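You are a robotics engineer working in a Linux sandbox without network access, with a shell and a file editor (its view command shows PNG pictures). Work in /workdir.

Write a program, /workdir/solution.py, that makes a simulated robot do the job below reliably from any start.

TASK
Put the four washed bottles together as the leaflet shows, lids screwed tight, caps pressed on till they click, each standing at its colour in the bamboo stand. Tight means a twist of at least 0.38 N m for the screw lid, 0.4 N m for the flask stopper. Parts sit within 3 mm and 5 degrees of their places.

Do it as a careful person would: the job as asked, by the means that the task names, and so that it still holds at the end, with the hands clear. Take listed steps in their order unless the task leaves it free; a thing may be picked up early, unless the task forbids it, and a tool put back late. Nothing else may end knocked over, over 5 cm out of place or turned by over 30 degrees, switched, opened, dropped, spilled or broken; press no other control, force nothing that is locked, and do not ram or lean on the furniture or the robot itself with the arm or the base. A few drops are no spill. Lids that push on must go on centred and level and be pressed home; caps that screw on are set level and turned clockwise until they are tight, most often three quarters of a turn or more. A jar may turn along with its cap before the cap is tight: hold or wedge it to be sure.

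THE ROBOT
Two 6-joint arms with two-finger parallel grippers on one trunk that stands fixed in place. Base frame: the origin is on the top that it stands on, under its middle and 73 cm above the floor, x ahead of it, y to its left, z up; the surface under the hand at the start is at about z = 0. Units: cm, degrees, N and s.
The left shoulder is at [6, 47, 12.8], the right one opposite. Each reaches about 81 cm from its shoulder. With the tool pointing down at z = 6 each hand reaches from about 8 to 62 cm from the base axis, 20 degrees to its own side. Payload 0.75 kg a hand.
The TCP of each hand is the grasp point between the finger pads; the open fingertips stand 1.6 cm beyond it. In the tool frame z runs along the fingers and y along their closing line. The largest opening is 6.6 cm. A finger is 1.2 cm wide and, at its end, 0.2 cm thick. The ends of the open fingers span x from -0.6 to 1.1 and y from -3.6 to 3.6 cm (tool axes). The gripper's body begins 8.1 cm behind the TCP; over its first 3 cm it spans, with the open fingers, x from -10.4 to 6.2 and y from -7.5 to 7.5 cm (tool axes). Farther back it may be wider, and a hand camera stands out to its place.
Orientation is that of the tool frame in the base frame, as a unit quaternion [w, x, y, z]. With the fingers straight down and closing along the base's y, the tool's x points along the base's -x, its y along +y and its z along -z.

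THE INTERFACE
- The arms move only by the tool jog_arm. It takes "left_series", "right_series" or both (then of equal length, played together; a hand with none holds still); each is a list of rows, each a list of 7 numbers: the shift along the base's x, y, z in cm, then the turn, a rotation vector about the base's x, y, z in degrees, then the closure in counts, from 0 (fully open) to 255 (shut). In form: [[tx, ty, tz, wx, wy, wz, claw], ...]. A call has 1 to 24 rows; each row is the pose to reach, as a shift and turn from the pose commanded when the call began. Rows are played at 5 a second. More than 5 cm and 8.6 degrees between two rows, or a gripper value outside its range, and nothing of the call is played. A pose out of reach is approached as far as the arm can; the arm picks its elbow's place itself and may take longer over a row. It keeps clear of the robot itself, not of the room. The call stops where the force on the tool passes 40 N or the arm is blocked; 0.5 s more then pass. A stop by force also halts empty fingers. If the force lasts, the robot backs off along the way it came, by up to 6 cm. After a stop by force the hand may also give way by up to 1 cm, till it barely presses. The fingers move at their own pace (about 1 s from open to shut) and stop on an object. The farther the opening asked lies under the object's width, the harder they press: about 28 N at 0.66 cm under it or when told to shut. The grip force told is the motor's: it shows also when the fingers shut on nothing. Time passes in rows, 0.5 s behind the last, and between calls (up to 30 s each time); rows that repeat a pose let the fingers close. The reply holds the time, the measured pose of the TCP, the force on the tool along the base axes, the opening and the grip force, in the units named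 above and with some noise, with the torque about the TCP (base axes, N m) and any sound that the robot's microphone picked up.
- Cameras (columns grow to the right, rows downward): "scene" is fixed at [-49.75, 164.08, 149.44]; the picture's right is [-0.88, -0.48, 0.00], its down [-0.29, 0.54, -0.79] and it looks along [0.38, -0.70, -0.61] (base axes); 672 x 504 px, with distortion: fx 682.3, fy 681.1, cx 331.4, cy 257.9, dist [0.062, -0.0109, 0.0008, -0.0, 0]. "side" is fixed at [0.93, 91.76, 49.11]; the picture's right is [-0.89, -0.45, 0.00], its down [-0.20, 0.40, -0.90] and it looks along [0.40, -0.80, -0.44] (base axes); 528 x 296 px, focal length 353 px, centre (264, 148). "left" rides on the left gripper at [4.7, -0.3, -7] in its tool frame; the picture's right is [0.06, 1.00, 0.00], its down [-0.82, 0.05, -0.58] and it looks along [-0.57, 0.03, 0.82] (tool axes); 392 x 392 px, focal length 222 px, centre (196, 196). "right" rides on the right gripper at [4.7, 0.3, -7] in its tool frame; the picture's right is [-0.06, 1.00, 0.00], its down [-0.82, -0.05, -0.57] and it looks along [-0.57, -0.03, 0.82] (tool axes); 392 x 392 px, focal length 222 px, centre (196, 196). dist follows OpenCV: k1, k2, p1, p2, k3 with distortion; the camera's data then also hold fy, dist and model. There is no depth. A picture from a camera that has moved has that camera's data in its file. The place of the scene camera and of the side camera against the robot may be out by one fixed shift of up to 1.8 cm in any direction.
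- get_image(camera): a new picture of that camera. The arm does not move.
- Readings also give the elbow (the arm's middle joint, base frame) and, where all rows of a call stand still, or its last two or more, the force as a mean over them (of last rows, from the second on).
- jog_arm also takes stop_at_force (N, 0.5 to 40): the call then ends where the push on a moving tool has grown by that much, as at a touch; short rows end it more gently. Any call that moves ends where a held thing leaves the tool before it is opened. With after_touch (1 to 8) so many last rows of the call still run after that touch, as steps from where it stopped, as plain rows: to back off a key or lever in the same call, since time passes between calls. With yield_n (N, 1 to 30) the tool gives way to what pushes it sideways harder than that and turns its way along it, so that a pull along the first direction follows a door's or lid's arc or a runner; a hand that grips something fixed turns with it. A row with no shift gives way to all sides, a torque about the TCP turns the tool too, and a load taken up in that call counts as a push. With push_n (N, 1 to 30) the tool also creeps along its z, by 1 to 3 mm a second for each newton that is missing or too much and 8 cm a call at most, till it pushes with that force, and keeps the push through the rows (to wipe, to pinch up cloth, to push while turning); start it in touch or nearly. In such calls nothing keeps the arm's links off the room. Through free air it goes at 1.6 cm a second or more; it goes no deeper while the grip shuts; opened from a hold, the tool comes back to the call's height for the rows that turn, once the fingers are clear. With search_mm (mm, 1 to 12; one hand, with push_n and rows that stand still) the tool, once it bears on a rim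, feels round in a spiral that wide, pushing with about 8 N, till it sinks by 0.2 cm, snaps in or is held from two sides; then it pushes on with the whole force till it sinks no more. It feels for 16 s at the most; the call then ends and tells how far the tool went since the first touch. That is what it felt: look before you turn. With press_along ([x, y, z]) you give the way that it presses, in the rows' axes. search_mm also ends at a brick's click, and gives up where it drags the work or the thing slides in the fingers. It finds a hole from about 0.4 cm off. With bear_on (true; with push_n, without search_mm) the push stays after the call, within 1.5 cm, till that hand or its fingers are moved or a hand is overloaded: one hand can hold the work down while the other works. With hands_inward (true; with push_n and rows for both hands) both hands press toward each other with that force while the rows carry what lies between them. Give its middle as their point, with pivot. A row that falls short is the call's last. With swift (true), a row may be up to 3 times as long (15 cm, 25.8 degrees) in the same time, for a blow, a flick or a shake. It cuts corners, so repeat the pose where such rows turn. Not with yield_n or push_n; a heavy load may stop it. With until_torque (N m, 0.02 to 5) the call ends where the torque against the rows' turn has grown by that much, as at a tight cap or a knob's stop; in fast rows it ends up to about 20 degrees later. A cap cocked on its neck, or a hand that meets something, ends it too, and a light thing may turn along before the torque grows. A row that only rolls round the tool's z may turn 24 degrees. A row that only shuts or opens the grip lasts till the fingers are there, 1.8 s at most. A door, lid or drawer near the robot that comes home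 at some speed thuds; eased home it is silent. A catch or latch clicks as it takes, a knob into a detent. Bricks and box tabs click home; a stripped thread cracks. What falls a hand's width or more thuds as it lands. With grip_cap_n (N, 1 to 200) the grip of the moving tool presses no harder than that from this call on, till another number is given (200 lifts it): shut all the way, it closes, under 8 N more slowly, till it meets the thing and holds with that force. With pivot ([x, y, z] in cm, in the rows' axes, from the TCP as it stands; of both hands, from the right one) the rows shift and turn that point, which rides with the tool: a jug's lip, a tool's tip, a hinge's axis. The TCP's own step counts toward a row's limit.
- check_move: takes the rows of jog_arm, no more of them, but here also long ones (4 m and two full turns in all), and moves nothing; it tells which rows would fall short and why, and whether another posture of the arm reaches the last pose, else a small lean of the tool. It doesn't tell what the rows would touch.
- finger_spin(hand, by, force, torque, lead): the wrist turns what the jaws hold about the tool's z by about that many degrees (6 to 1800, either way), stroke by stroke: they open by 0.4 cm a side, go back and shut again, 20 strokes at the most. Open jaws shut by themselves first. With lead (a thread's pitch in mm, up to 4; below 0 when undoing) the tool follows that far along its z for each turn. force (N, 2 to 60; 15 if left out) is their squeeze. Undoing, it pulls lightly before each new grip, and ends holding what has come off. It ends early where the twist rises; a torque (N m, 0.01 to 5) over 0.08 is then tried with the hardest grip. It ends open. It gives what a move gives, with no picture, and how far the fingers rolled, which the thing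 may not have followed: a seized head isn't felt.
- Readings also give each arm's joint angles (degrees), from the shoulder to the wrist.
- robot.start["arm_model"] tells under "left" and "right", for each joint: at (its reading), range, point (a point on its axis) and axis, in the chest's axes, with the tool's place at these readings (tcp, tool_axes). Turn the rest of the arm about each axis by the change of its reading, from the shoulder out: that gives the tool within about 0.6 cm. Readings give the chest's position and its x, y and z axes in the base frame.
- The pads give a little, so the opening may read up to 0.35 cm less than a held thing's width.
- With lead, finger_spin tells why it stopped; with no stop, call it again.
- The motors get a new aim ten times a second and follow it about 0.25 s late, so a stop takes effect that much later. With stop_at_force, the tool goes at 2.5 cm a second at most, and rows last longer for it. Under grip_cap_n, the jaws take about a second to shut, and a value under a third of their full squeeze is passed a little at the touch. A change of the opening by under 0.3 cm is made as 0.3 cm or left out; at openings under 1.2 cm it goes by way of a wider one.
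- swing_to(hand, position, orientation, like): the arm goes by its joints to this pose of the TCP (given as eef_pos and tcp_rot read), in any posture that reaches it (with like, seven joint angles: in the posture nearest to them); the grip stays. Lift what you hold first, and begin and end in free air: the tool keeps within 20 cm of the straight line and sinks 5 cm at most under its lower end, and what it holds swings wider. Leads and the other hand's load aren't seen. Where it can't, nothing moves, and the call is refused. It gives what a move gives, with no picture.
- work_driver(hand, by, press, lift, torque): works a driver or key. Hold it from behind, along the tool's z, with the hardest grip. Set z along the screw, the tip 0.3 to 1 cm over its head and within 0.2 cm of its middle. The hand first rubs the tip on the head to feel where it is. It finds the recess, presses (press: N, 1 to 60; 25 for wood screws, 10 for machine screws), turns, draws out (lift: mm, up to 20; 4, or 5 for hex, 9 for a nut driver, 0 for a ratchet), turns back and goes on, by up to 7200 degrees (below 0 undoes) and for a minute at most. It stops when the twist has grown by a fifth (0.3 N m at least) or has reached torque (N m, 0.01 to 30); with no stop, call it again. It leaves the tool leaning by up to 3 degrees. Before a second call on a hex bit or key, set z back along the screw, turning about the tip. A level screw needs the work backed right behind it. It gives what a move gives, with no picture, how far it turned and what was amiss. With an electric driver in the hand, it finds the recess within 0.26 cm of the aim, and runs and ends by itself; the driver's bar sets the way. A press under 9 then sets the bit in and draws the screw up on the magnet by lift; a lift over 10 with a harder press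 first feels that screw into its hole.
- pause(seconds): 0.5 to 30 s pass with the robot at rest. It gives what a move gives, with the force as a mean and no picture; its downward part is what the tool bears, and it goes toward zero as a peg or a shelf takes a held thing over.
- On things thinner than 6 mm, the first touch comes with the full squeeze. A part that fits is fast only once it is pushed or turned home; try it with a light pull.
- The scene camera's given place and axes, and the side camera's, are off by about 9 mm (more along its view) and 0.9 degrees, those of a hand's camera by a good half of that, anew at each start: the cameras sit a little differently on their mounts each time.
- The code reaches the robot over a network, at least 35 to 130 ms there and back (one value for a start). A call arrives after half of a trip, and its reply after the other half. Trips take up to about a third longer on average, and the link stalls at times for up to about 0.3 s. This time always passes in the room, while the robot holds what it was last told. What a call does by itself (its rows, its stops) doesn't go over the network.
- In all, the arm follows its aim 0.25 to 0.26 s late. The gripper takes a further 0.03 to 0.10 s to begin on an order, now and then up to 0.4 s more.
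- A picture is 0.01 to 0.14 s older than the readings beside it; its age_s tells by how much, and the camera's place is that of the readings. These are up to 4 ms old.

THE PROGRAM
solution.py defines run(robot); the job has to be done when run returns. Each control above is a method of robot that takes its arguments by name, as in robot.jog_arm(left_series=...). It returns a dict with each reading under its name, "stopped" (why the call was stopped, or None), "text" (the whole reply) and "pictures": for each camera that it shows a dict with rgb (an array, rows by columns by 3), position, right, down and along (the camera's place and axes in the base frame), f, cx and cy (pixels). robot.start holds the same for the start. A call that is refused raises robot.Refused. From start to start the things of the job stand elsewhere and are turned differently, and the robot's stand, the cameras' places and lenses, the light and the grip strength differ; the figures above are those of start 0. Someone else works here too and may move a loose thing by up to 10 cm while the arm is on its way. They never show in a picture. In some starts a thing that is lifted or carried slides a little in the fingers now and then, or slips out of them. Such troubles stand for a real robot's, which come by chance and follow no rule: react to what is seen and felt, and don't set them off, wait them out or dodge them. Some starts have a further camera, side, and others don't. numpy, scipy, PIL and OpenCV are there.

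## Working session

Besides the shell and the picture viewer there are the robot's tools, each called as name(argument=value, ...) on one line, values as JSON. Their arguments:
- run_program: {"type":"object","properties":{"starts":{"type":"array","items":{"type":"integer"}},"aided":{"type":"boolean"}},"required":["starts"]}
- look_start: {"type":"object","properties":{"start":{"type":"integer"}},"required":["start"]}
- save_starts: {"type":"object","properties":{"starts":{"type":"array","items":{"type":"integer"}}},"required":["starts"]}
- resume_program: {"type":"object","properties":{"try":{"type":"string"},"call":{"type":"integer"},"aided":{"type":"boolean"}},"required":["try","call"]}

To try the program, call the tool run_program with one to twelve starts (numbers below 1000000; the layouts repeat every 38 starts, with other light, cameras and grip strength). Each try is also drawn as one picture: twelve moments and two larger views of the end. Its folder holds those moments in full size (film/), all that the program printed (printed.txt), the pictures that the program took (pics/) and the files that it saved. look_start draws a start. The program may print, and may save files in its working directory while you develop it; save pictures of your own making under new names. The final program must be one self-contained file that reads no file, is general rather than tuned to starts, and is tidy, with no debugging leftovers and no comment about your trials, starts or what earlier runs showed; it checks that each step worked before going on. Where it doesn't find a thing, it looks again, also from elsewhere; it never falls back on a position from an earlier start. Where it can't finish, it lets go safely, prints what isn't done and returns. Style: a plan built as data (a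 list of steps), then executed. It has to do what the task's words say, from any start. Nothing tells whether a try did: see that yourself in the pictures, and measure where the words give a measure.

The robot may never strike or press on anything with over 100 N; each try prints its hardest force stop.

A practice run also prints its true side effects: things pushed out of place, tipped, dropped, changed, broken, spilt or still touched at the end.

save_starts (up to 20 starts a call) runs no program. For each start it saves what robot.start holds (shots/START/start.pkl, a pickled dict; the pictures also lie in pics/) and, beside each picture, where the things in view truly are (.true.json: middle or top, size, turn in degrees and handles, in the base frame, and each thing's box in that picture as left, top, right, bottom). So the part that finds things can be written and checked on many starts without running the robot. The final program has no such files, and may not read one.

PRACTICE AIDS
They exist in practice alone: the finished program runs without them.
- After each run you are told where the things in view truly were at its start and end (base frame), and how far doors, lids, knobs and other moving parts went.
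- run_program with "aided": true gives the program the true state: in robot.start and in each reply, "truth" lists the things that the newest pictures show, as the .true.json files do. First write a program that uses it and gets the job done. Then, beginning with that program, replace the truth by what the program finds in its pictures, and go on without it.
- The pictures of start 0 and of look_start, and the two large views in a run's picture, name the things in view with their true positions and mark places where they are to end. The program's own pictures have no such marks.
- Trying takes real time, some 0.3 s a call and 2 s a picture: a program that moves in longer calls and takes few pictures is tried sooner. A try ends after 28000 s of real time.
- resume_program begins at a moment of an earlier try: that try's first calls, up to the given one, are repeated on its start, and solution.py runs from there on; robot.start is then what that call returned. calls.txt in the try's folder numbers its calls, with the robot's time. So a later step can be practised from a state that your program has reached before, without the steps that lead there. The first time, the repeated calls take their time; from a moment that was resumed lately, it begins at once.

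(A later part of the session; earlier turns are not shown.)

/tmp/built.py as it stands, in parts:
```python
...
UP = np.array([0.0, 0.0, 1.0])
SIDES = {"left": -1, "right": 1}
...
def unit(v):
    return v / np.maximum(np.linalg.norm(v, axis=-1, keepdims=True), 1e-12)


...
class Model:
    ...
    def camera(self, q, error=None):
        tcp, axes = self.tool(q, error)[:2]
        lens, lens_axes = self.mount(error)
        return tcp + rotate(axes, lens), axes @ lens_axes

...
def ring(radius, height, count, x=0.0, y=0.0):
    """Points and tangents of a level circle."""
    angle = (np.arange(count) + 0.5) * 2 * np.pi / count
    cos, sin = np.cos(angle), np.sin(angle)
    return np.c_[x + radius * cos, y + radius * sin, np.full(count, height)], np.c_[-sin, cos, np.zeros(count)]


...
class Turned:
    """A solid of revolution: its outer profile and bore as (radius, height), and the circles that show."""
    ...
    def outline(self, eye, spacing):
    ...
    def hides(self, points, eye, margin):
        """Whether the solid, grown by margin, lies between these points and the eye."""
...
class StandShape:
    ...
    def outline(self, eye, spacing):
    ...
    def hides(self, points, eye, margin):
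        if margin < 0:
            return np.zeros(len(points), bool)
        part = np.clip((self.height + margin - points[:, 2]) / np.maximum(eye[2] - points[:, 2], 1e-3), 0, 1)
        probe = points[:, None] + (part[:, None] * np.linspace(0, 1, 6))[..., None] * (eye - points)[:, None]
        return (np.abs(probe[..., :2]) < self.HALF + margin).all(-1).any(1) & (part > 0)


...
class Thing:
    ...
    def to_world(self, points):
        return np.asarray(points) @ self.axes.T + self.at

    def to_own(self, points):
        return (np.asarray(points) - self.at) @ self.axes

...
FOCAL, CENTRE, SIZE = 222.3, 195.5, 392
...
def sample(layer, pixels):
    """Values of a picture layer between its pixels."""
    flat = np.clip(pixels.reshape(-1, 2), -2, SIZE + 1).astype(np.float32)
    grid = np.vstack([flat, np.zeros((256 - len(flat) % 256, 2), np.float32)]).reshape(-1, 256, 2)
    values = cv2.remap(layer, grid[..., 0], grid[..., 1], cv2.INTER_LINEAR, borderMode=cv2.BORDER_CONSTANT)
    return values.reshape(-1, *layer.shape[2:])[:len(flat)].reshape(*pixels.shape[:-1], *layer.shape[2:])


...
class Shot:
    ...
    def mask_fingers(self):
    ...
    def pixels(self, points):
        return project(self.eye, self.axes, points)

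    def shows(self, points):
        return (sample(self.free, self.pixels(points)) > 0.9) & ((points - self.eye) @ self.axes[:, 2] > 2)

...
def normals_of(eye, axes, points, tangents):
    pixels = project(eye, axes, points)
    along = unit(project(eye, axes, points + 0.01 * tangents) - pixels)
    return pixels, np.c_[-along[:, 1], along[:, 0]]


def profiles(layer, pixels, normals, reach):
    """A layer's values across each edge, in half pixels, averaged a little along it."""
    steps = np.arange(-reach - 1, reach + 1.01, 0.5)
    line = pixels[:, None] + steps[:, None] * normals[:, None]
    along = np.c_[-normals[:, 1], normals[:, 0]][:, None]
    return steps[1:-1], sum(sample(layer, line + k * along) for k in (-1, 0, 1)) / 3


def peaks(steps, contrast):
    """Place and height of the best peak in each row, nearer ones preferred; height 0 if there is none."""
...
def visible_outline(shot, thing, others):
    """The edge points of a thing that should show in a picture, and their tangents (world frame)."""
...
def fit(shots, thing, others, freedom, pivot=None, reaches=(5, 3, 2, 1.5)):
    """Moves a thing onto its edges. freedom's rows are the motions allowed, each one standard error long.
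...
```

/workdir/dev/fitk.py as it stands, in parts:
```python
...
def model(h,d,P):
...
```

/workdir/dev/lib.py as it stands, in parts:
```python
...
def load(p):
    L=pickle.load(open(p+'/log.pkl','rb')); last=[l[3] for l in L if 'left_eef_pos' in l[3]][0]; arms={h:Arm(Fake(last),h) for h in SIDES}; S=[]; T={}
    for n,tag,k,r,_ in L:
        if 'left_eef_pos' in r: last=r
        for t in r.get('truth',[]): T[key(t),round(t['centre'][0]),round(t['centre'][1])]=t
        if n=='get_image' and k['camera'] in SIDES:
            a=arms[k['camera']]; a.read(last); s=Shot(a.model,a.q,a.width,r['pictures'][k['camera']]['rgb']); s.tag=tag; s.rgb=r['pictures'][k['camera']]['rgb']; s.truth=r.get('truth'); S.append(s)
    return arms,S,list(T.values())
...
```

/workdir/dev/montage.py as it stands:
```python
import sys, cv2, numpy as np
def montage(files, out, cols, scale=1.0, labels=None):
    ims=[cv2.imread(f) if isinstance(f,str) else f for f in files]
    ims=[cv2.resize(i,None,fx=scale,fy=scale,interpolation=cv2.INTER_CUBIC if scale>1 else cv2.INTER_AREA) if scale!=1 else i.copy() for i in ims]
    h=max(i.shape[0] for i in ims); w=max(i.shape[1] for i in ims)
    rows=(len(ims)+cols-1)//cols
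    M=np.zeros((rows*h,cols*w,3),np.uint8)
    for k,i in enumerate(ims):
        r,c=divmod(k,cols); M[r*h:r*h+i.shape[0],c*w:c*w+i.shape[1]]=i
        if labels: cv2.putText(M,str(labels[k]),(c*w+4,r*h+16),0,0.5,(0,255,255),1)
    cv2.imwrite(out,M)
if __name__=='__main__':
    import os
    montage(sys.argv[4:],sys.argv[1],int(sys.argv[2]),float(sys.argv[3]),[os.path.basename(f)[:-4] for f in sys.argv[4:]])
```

View /workdir/start0/pics/000_scene.png

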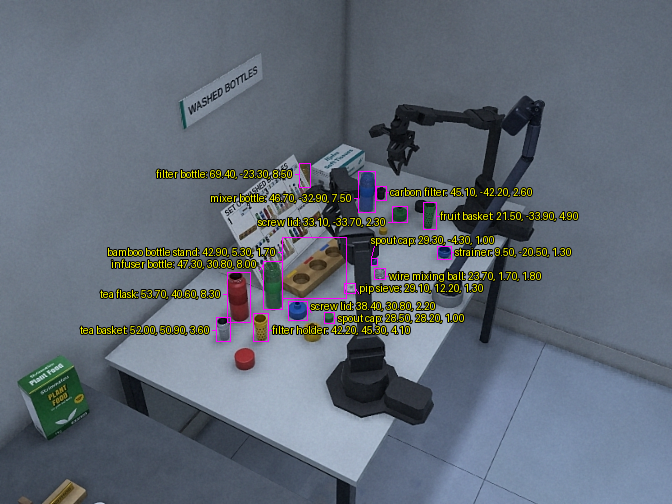

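```bash
cd /workdir; cat > dev/cu.py <<'E'
from lib import *
D=pickle.load(open('/workdir/dev/w2.pkl','rb'))
arms,S,T=load('/workdir/runs/017_start2')
for h in SIDES: arms[h].model.error=D[h]
for s in S: s.eye,s.axes=s.model.camera(s.q); s.mask_fingers()
def crop(s,size=420):
    x,y,d,h=D['parts'][s.tag]; P=np.vstack([ring(d/2,z,12,x,y)[0] for z in (0,h)]); u=s.pixels(P); c=(u.min(0)+u.max(0))/2; r=np.ptp(u,axis=0).max()/2*1.25
    M=np.array([[-2*r/size,0,c[0]+r],[0,-2*r/size,c[1]+r]])
    return cv2.warpAffine((255*(s.rgb[...,::-1]/255)**.75).astype(np.uint8),M,(size,size),flags=cv2.INTER_CUBIC|cv2.WARP_INVERSE_MAP)
if __name__=='__main__':
    sel=eval(sys.argv[1]); montage([crop(S[i]) for i in sel],'/workdir/view/a.png',int(sys.argv[2]),1,[f'{i} {S[i].tag}' for i in sel])
E
python3 dev/cu.py "[0,1,2,23,24,25,6,7,8,28,29,30]" 3
```

```text
(no output)
```

View /workdir/view/a.png

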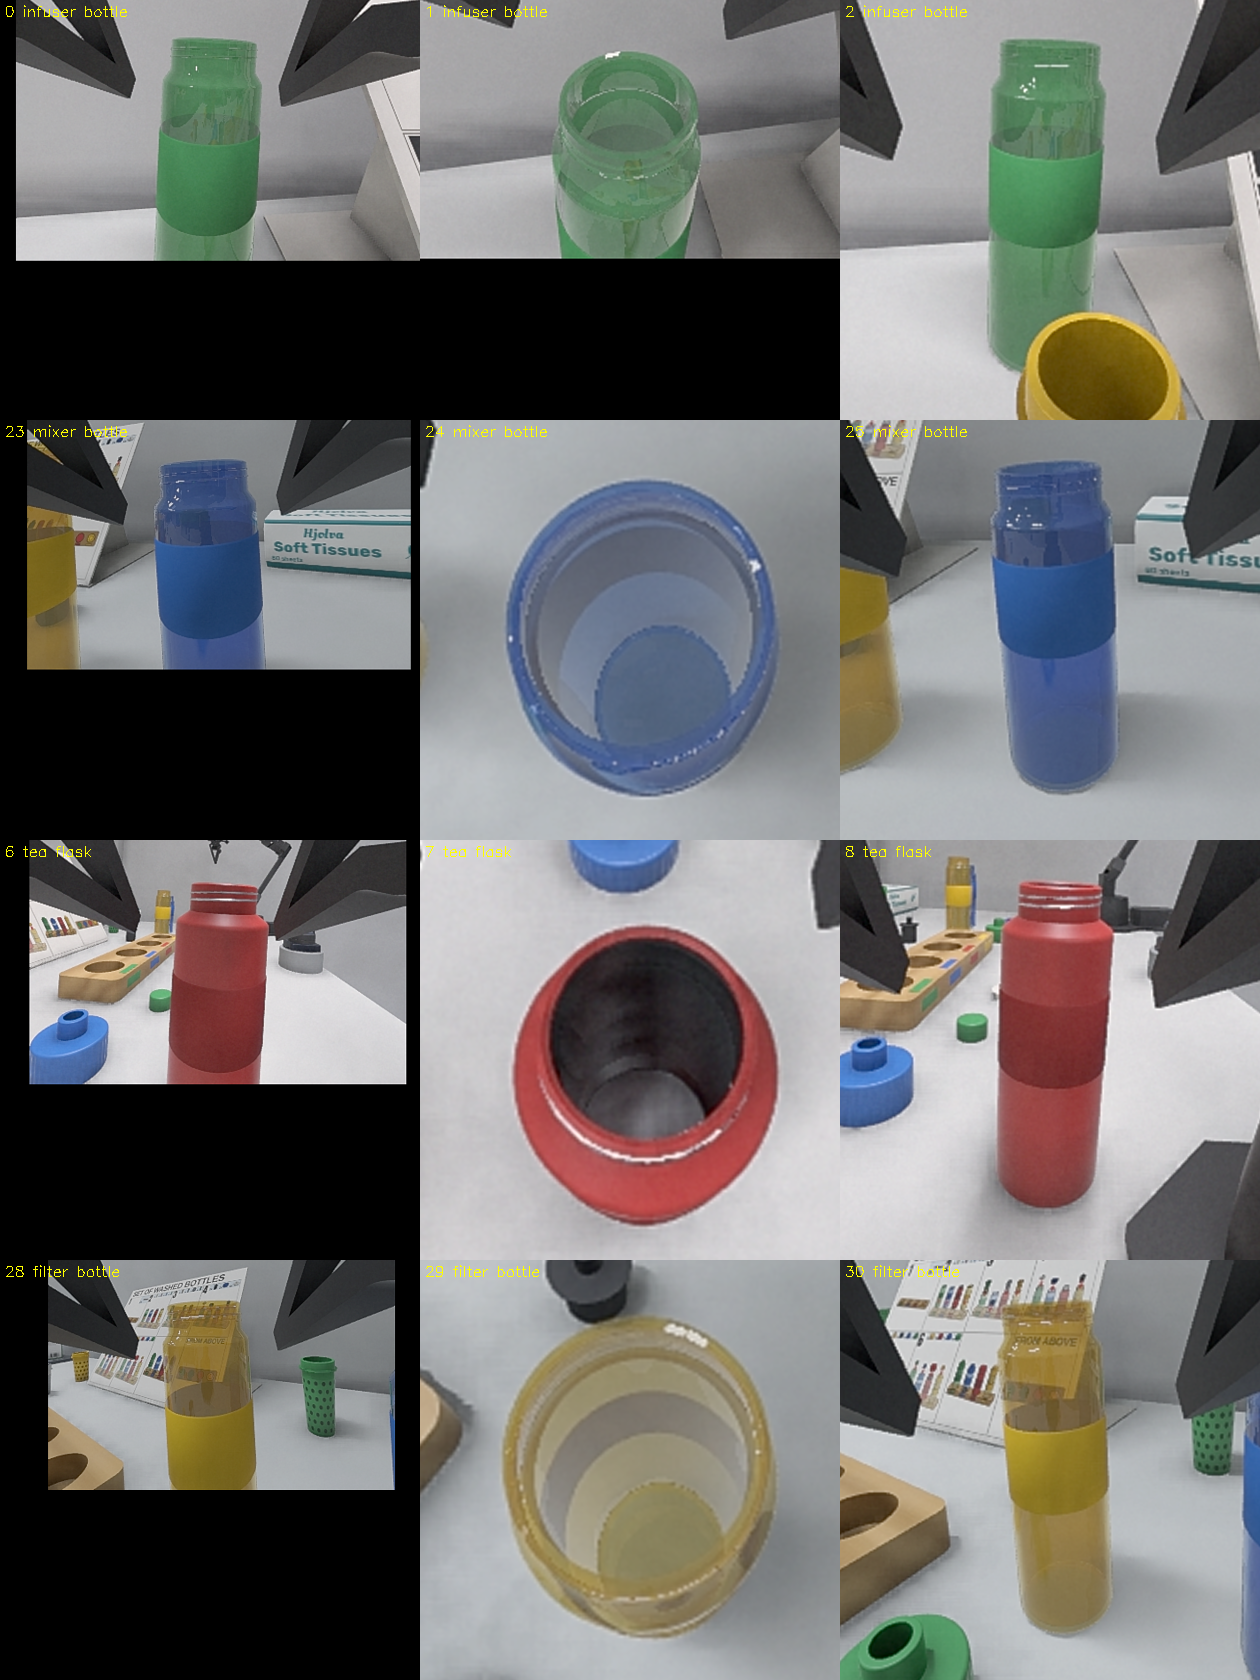

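```bash
cd /workdir; python3 dev/cu.py "[3,4,5,9,10,11,21,22,26,27,31,32]" 4; cp view/a.png view/b.png;  python3 dev/cu.py "[12,13,14,15,18,19,20,33,34,35,37,38]" 4
```

```text
(no output)
```

View /workdir/view/b.png

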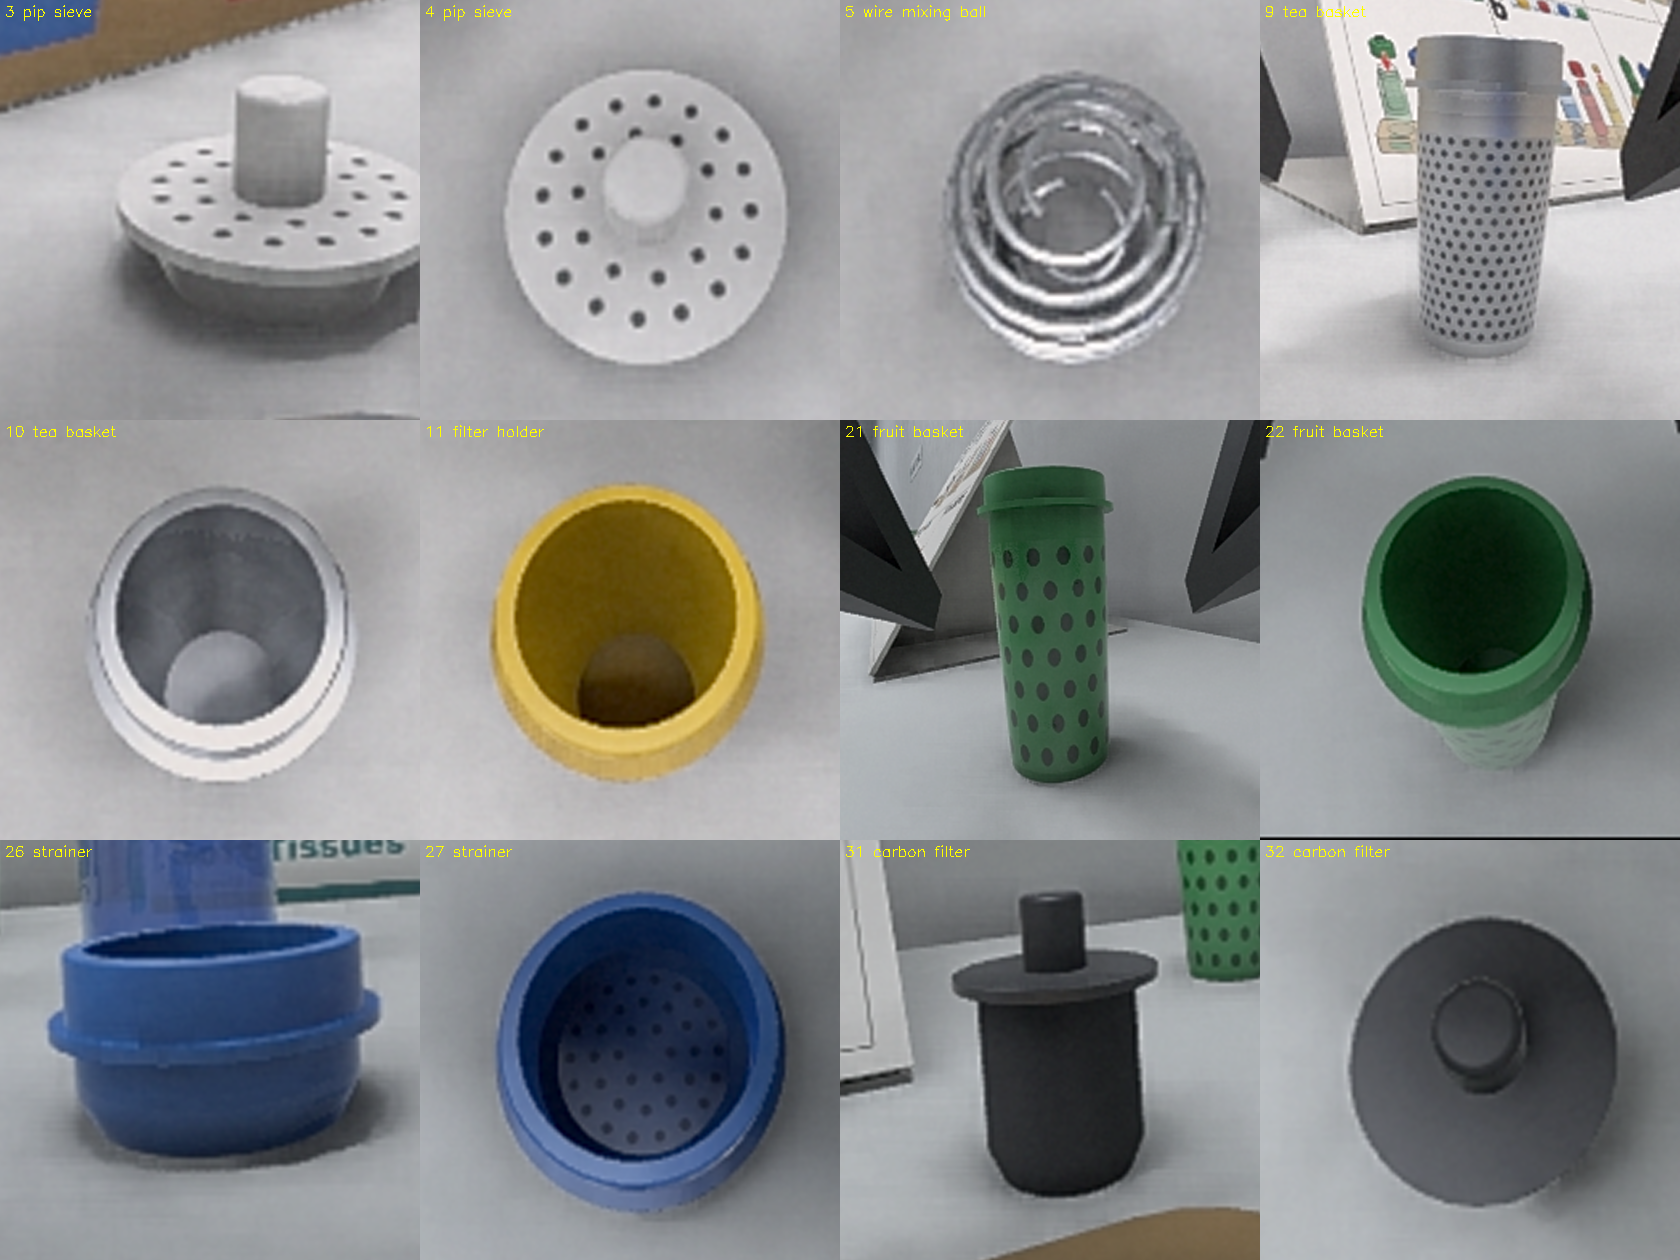

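View /workdir/view/a.png

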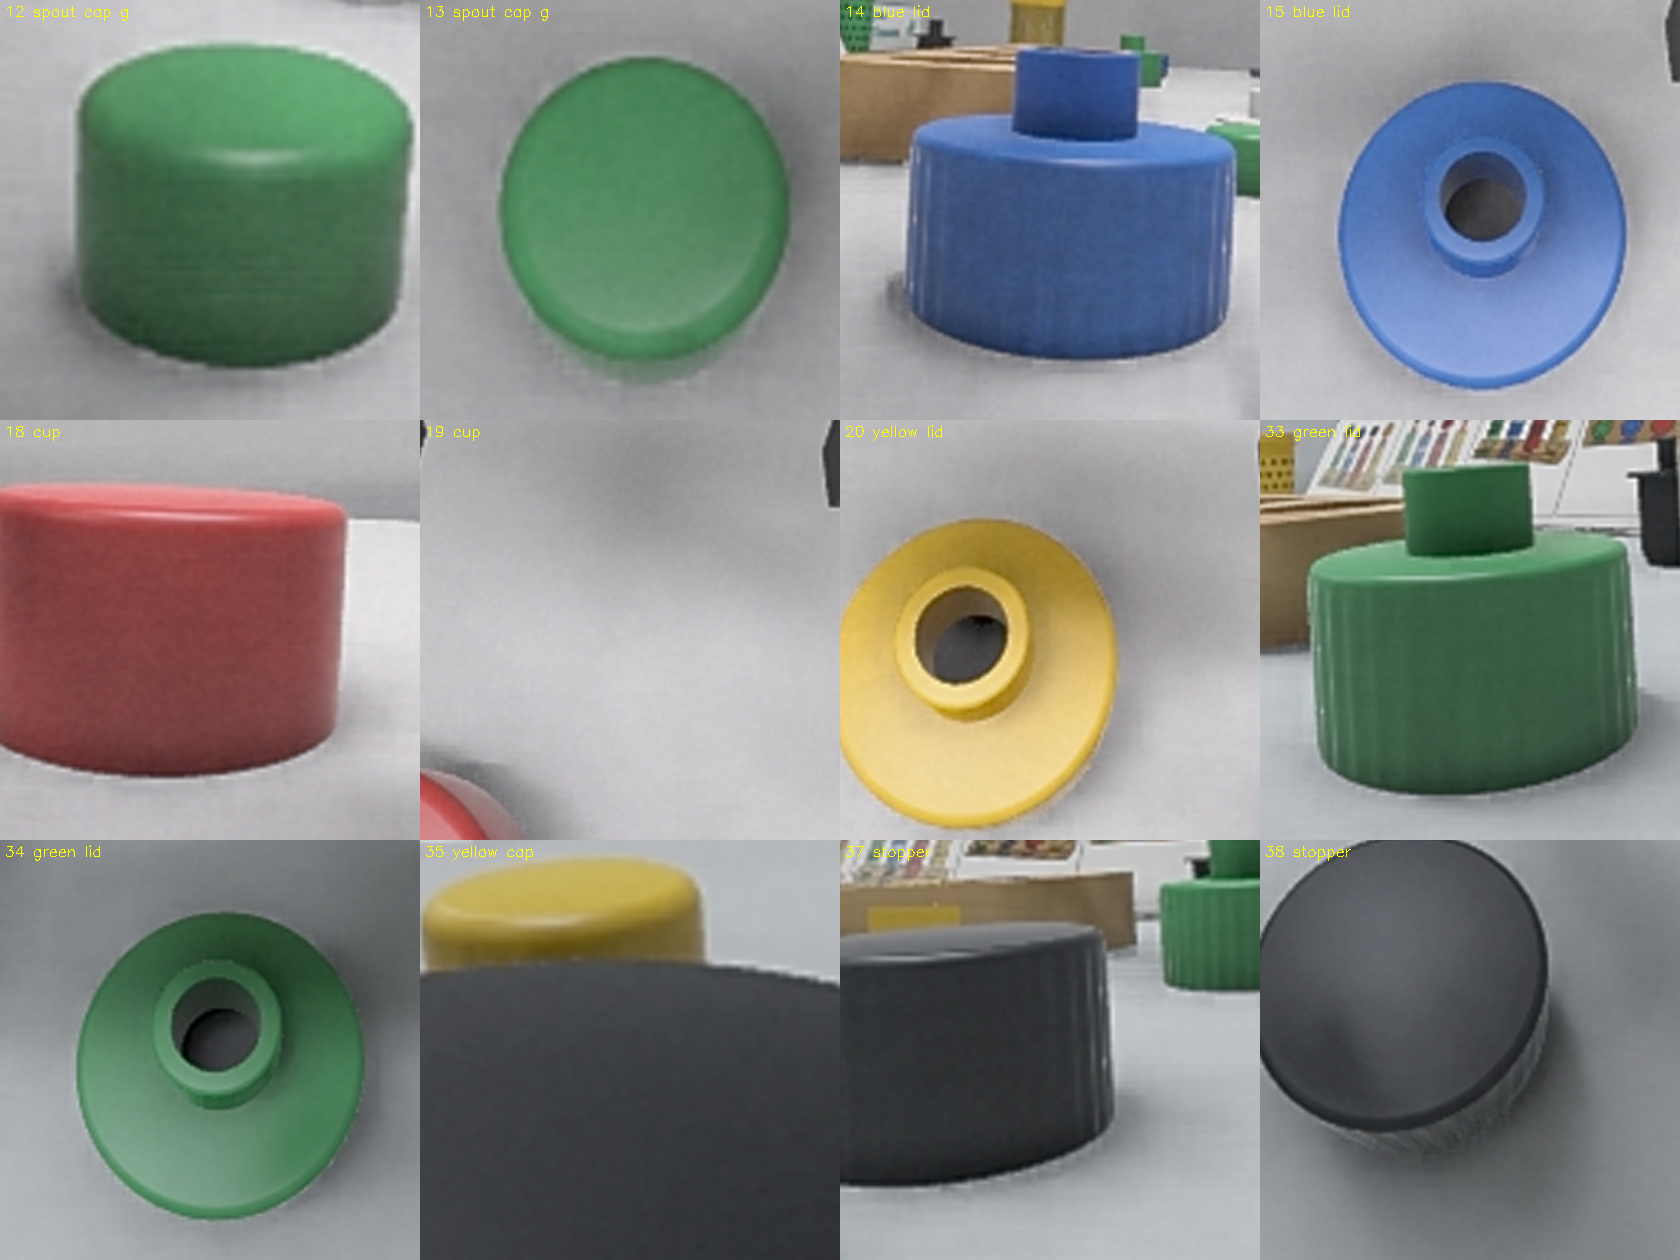

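```bash
cd /workdir; cat > dev/rect.py <<'E'
from cu import *
fix={'cup':None}
def rect(s,x,y,z0,z1,half,ppc):
    c=np.array([x,y,0.]); u=unit(np.cross(c-s.eye*[1,1,0],UP)); A,B=np.meshgrid(np.arange(-half,half,1/ppc),np.arange(z1,z0,-1/ppc)); G=c+A[...,None]*u+B[...,None]*UP
    im=sample((255*(s.rgb[...,::-1]/255)**.7).astype(np.float32),s.pixels(G)).astype(np.uint8).copy()
    for z in range(int(z0),int(z1)+1):
        v=int((z1-z)*ppc); cv2.line(im,(0,v),(10,v),(0,0,255)); cv2.putText(im,str(z),(12,v+4),0,.35,(0,0,255))
        for a in range(-int(half),int(half)+1): cv2.circle(im,(int((a+half)*ppc),v),1,(0,255,255),-1)
    return im
if __name__=='__main__':
    ims=[rect(S[i],*D['parts'][S[i].tag][:2],-1.5,18,4,42) for i in (2,25,8,30)]+[rect(S[i],*D['parts'][S[i].tag][:2],-1.5,11,3,65) for i in (9,21)]
    cv2.imwrite('/workdir/view/a.png',np.hstack([i[:810] for i in ims]))
E
python3 dev/rect.py
```

```text
(no output)
```

View /workdir/view/a.png

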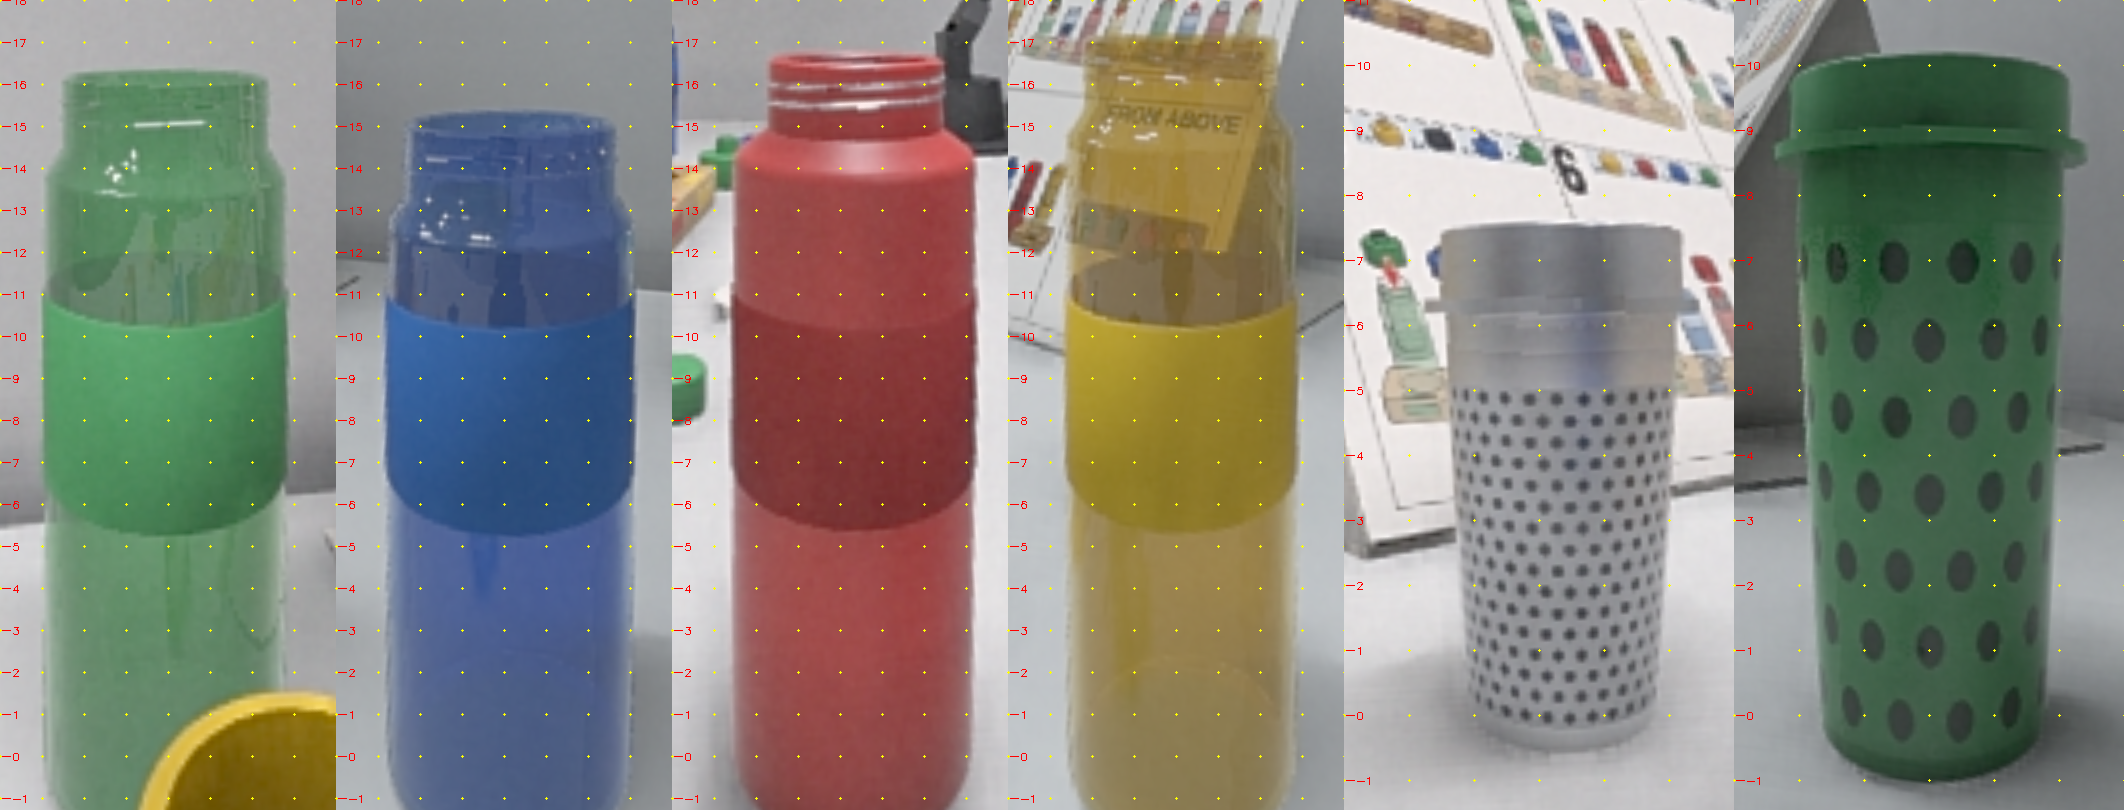

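```bash
cd /workdir; cat > dev/shapes.py <<'E'
from cu import *
def bottle(R,H,neck,bore,zn,zs,b0,b1,db,fo,clear=True):
    return Turned([(R-fo,0),(R,fo),(R,b0),(R+db,b0),(R+db,b1),(R,b1),(R,H-zs),(neck,H-zn),(neck,H)],[(bore,.4),(bore,H)],[(neck,H),(bore,H),(R+db,b0),(R+db,b1),(R-.3*fo,.3*fo),(R-.02,H-zs)],clear)
def basket(R,H,col,bore,zc,zf,top,bot,ch):
    return Turned([(bot,0),(top,ch),(top,H-zf),(R,H-zf),(R,H-zc),(col,H-zc),(col,H)],[(bore,.3),(bore,H)],[(col,H),(bore,H),(R,H-zc),(R,H-zf),(bot,0)])
def plug(R,H,knob,zc,zf,top,bot,ch):
    return Turned([(bot,0),(top,ch),(top,H-zf),(R,H-zf),(R,H-zc),(knob,H-zc),(knob,H)],(),[(knob-.03,H-.03),(R,H-zc),(R,H-zf),(bot,0)])
def lid(R,H,sp,bore,zc,f):
    return Turned([(R,0),(R,H-zc-f),(R-f,H-zc),(sp,H-zc),(sp,H)],[(bore,0),(bore,H)],[(sp,H),(bore,H),(R-.3*f,H-zc-.3*f),(R,0)])
def cap(R,H,f):
    return Turned([(R,0),(R,H-f),(R-f,H)],(),[(R-.3*f,H-.3*f),(R,0)])
def ball(R,H,a,b):
    return Turned([(R*math.sin(t),H/2-R*math.cos(t)) for t in np.radians([20,50,75,105,130,160])],(),[(a,H-.1)])
P={'infuser bottle':(bottle,[2.8,16,2.4,2.15,1.6,2.4,6.8,11,.05,.3],2),'mixer bottle':(bottle,[2.9,15,2.5,2.25,1.6,2.4,6.8,11,.05,.3],2),
 'filter bottle':(bottle,[2.7,17,2.3,2.05,1.6,2.4,6.8,11,.05,.3],2),'tea flask':(bottle,[2.9,16.5,2.1,1.85,1.6,2.4,6.8,11,.05,.3],2),
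 'fruit basket':(basket,[2.35,9.7,2.1,1.8,1,1.2,2.05,1.6,8],2),'filter holder':(basket,[2.25,8.2,2.0,1.7,1,1.2,1.9,1.4,6.5],2),'tea basket':(basket,[2.05,7.2,1.8,1.5,1,1.2,1.7,1.3,5.5],2),
 'strainer':(basket,[2.45,2.6,2.2,1.9,1,1.2,2.15,1.8,.6],2),'pip sieve':(plug,[2.1,2.5,.55,1.4,1.6,1.7,1.4,.6],2),'carbon filter':(plug,[1.9,5.2,.55,1.2,1.4,1.5,1.2,.6],2),
 'green lid':(lid,[2.8,4.6,1.1,.8,1.4,.15],2),'blue lid':(lid,[2.9,4.4,1.1,.8,1.4,.15],2),'yellow lid':(lid,[2.7,4.6,1.1,.8,1.4,.15],1),
 'spout cap g':(cap,[1.55,1.9,.2],2),'spout cap b':(cap,[1.55,1.9,.2],2),'yellow cap':(cap,[1.55,1.9,.2],2),'stopper':(cap,[2.5,2.9,.15],2),'cup':(cap,[2.9,3.6,.2],0)}
def mk(n,p=None): return P[n][0](*(P[n][1] if p is None else p))
if __name__=='__main__':
    D['parts']['cup']=(38.2,59.0,5.8,3.6)
    th={n:Thing(n,'',mk(n),np.r_[D['parts'][n][:2],0.]) for n in P}
    # coarse placing of those without truth
    for n in ('cup','yellow lid','yellow cap','stopper'):
        t=th[n]; ss=[s for s in S if s.tag==n]; best=(0,)
        for dx in np.arange(-5,5.1,1):
            for dy in np.arange(-5,5.1,1):
                u=Thing(n,'',t.shape,t.at+[dx,dy,0]); c=fit(ss,u,[],np.eye(6)[:2],reaches=(10,5,2))[0]
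                if c>best[0]: best=(c,u.at)
        t.at=best[1]; print(n,best)
    pickle.dump({n:t.at for n,t in th.items()},open('/tmp/at.pkl','wb'))
E
time python3 dev/shapes.py
```

```text
cup (48.28367853164673, array([ 39.82,  56.82,   0.00]))
yellow lid (103.76301574707031, array([ 23.68,  50.86,   0.00]))
yellow cap (69.06420135498047, array([ 18.93, -13.35,   0.00]))
stopper (117.34078979492188, array([ 16.34, -21.52,   0.00]))
real	0m3.960s
user	0m3.923s
sys	0m0.252s
```

```bash
cd /workdir; cat > dev/shfit.py <<'E'
from shapes import *
at=pickle.load(open('/tmp/at.pkl','rb'))
def shfit(n,ss,pos,p0=None,sig=.25):
    p=np.array(P[n][1] if p0 is None else p0,float); p00=p.copy(); fixed=P[n][2]; k=len(p)
    off=[np.zeros(3) for s in ss]; pos=pos.copy()
    for reach in (8,6,4,3,2,2,1.5,1.5):
        N=k+2+3*len(ss); A=np.zeros((N,N)); b=np.zeros(N); w0=np.r_[[1/.015**2]*fixed,[sig**-2]*(k-fixed)]
        if P[n][0] is basket and p[1]>5: w0[8]=1
        A[:k,:k]+=np.diag(w0); b[:k]+=w0*(p-p00); A[k:k+2,k:k+2]+=np.eye(2)*.01; tot=0;ex=0
        for j,s in enumerate(ss):
            t=Thing(n,'',mk(n,p),pos+off[j]); eye=t.to_own(s.eye); sp=3.5*np.linalg.norm(eye)/FOCAL
            pts,tan=t.shape.outline(eye,sp); G=[]
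            for i in range(k):
                for e in (1e-4,-1e-4):
                    q=p.copy(); q[i]+=e; o=mk(n,q).outline(eye,sp)[0]
                    if o.shape==pts.shape: break
                G.append((o-pts)/e if o.shape==pts.shape else 0*pts)
            G=np.array(G); W=t.to_world(pts); keep=s.shows(W)&~t.shape.hides(pts,eye,-.04)
            u,nr=normals_of(s.eye,s.axes,W,tan); st,v=profiles(s.image,u,nr,reach); pl,c=peaks(st,np.linalg.norm(v[:,2:]-v[:,:-2],axis=2))
            w=keep*(c>.025)*np.minimum(c/.1,1)/(1+(pl/(reach/3.5))**2)/.5**2; tot+=(keep*(c>.025)*(abs(pl)<.8)).sum(); ex+=keep.sum()
            depth=(W-s.eye)@s.axes[:,2]; g=(np.c_[nr*FOCAL,-(nr*(u-CENTRE)).sum(1)]/depth[:,None])@s.axes.T
            J=np.zeros((len(W),N)); J[:,:k]=(G*g).sum(2).T*(reach<7); J[:,k:k+2]=g[:,:2]; sl=slice(k+2+3*j,k+5+3*j); J[:,sl]=g
            A+=(J.T*w)@J; b+=(J.T*w)@-pl; A[sl,sl]+=np.eye(3)/.15**2; b[sl]+=off[j]/.15**2
        d=-np.linalg.solve(A,b); p+=d[:k]; pos[:2]+=d[k:k+2]
        for j in range(len(ss)): off[j]+=d[k+2+3*j:k+5+3*j]
    return p,pos,off,tot/ex,np.sqrt(np.diag(np.linalg.inv(A)))[:k]
def over(s,t,size=330):
    Pp=np.vstack([ring(t.shape.radius,z,12,*t.at[:2])[0] for z in (t.at[2],t.at[2]+t.shape.height)]); u=s.pixels(Pp); u=u.clip(0,392); c=(u.min(0)+u.max(0))/2; r=np.ptp(u,axis=0).max()/2*1.15
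    M=np.array([[-2*r/size,0,c[0]+r],[0,-2*r/size,c[1]+r]]); im=cv2.warpAffine((255*(s.rgb[...,::-1]/255)**.7).astype(np.uint8),M,(size,size),flags=cv2.INTER_CUBIC|cv2.WARP_INVERSE_MAP)
    for v in (c+r-s.pixels(visible_outline(s,t,[])[0]))*size/2/r: cv2.circle(im,tuple(np.round(v).astype(int)),1,(255,0,255),-1)
    return im
if __name__=='__main__':
    ims=[]
    for n in P:
        ss=[s for s in S if s.tag==n]; p,pos,off,sh,sd=shfit(n,ss,at[n]); print(n,p,round(sh,2),'\n        sd',sd,'off',np.abs(off).max(0))
        ims+=[over(s,Thing(n,'',mk(n,p),pos+o)) for s,o in zip(ss,off)]
    montage(ims[:20],'/workdir/view/a.png',5); montage(ims[20:],'/workdir/view/b.png',5)
E
python3 dev/shfit.py
```

```text
infuser bottle [  2.81  16.00   2.38   2.26   1.66   2.31   6.92  11.13   0.04   0.14] 0.75 
        sd [ 0.01  0.01  0.01  0.01  0.05  0.01  0.04  0.03  0.01  0.10] off [ 0.05  0.06  0.24]
mixer bottle [  2.88  15.00   2.48   2.24   1.69   2.26   7.01  11.17   0.04   0.18] 0.82 
        sd [ 0.01  0.01  0.01  0.01  0.06  0.01  0.03  0.02  0.01  0.08] off [ 0.06  0.07  0.17]
filter bottle [  2.69  17.00   2.29   2.04   1.75   2.32   6.86  11.10   0.07   0.11] 0.76 
        sd [ 0.01  0.01  0.01  0.01  0.08  0.01  0.03  0.02  0.01  0.06] off [ 0.09  0.05  0.15]
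tea flask [  2.90  16.50   2.09   1.92   1.58   2.22   6.97  11.10   0.04   0.38] 0.73 
        sd [ 0.01  0.01  0.01  0.01  0.06  0.01  0.04  0.03  0.01  0.08] off [ 0.03  0.14  0.08]
fruit basket [ 2.35  9.70  2.09  1.80  0.98  1.18  1.99  1.68  6.46] 0.85 
        sd [ 0.01  0.01  0.01  0.01  0.01  0.01  0.01  0.01  0.33] off [ 0.03  0.06  0.09]
filter holder [ 2.26  8.20  1.71  1.71  1.38  1.38  1.85  1.42  6.55] 0.79 
        sd [ 0.01  0.01  0.01  0.01  0.04  0.04  0.07  0.02  0.97] off [ 0.00  0.00  0.03]
tea basket [ 2.00  7.19  1.63  1.63  1.18  1.18  1.54  1.23  5.64] 0.71 
        sd [ 0.01  0.01  0.01  0.01  0.01  0.01  0.06  0.01  0.98] off [ 0.20  0.12  1.01]
strainer [ 2.45  2.60  2.18  1.89  0.96  1.20  2.11  1.75  0.61] 0.85 
        sd [ 0.01  0.01  0.01  0.01  0.01  0.01  0.02  0.02  0.07] off [ 0.03  0.00  0.03]
pip sieve [ 2.09  2.50  0.60  1.28  1.31  1.31  1.17  0.71] 0.61 
        sd [ 0.01  0.01  0.01  0.02  0.02  0.04  0.02  0.22] off [ 0.02  0.13  0.19]
carbon filter [ 1.89  5.20  0.58  1.42  1.42  1.48  1.24  0.57] 0.88 
        sd [ 0.01  0.01  0.01  0.01  0.01  0.01  0.02  0.07] off [ 0.01  0.03  0.08]
green lid [ 2.81  4.59  1.12  0.79  1.53  0.04] 0.89 
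        sd [ 0.01  0.01  0.01  0.01  0.01  0.03] off [ 0.02  0.01  0.16]
blue lid [ 2.91  4.39  1.10  0.79  1.53  0.04] 0.89 
        sd [ 0.01  0.01  0.01  0.01  0.01  0.03] off [ 0.06  0.04  0.13]
yellow lid [ 2.70  4.44  1.12  0.79  1.73 -0.09] 0.93 
        sd [ 0.01  0.14  0.01  0.01  0.04  0.04] off [ 0.00  0.00  0.02]
spout cap g [ 1.55  1.88  0.08] 0.86 
        sd [ 0.01  0.01  0.03] off [ 0.06  0.11  0.13]
spout cap b [ 1.53  1.90  0.01] 0.79 
        sd [ 0.01  0.01  0.03] off [ 0.06  0.03  0.23]
yellow cap [ 1.54  1.90  0.07] 0.64 
        sd [ 0.01  0.01  0.03] off [ 0.01  0.01  0.20]
stopper [ 2.50  2.90  0.01] 0.89 
        sd [ 0.01  0.01  0.03] off [ 0.07  0.05  0.16]
cup [ 2.91  3.57  0.42] 0.57 
        sd [ 0.05  0.07  0.09] off [ 0.07  0.06  0.18]
```

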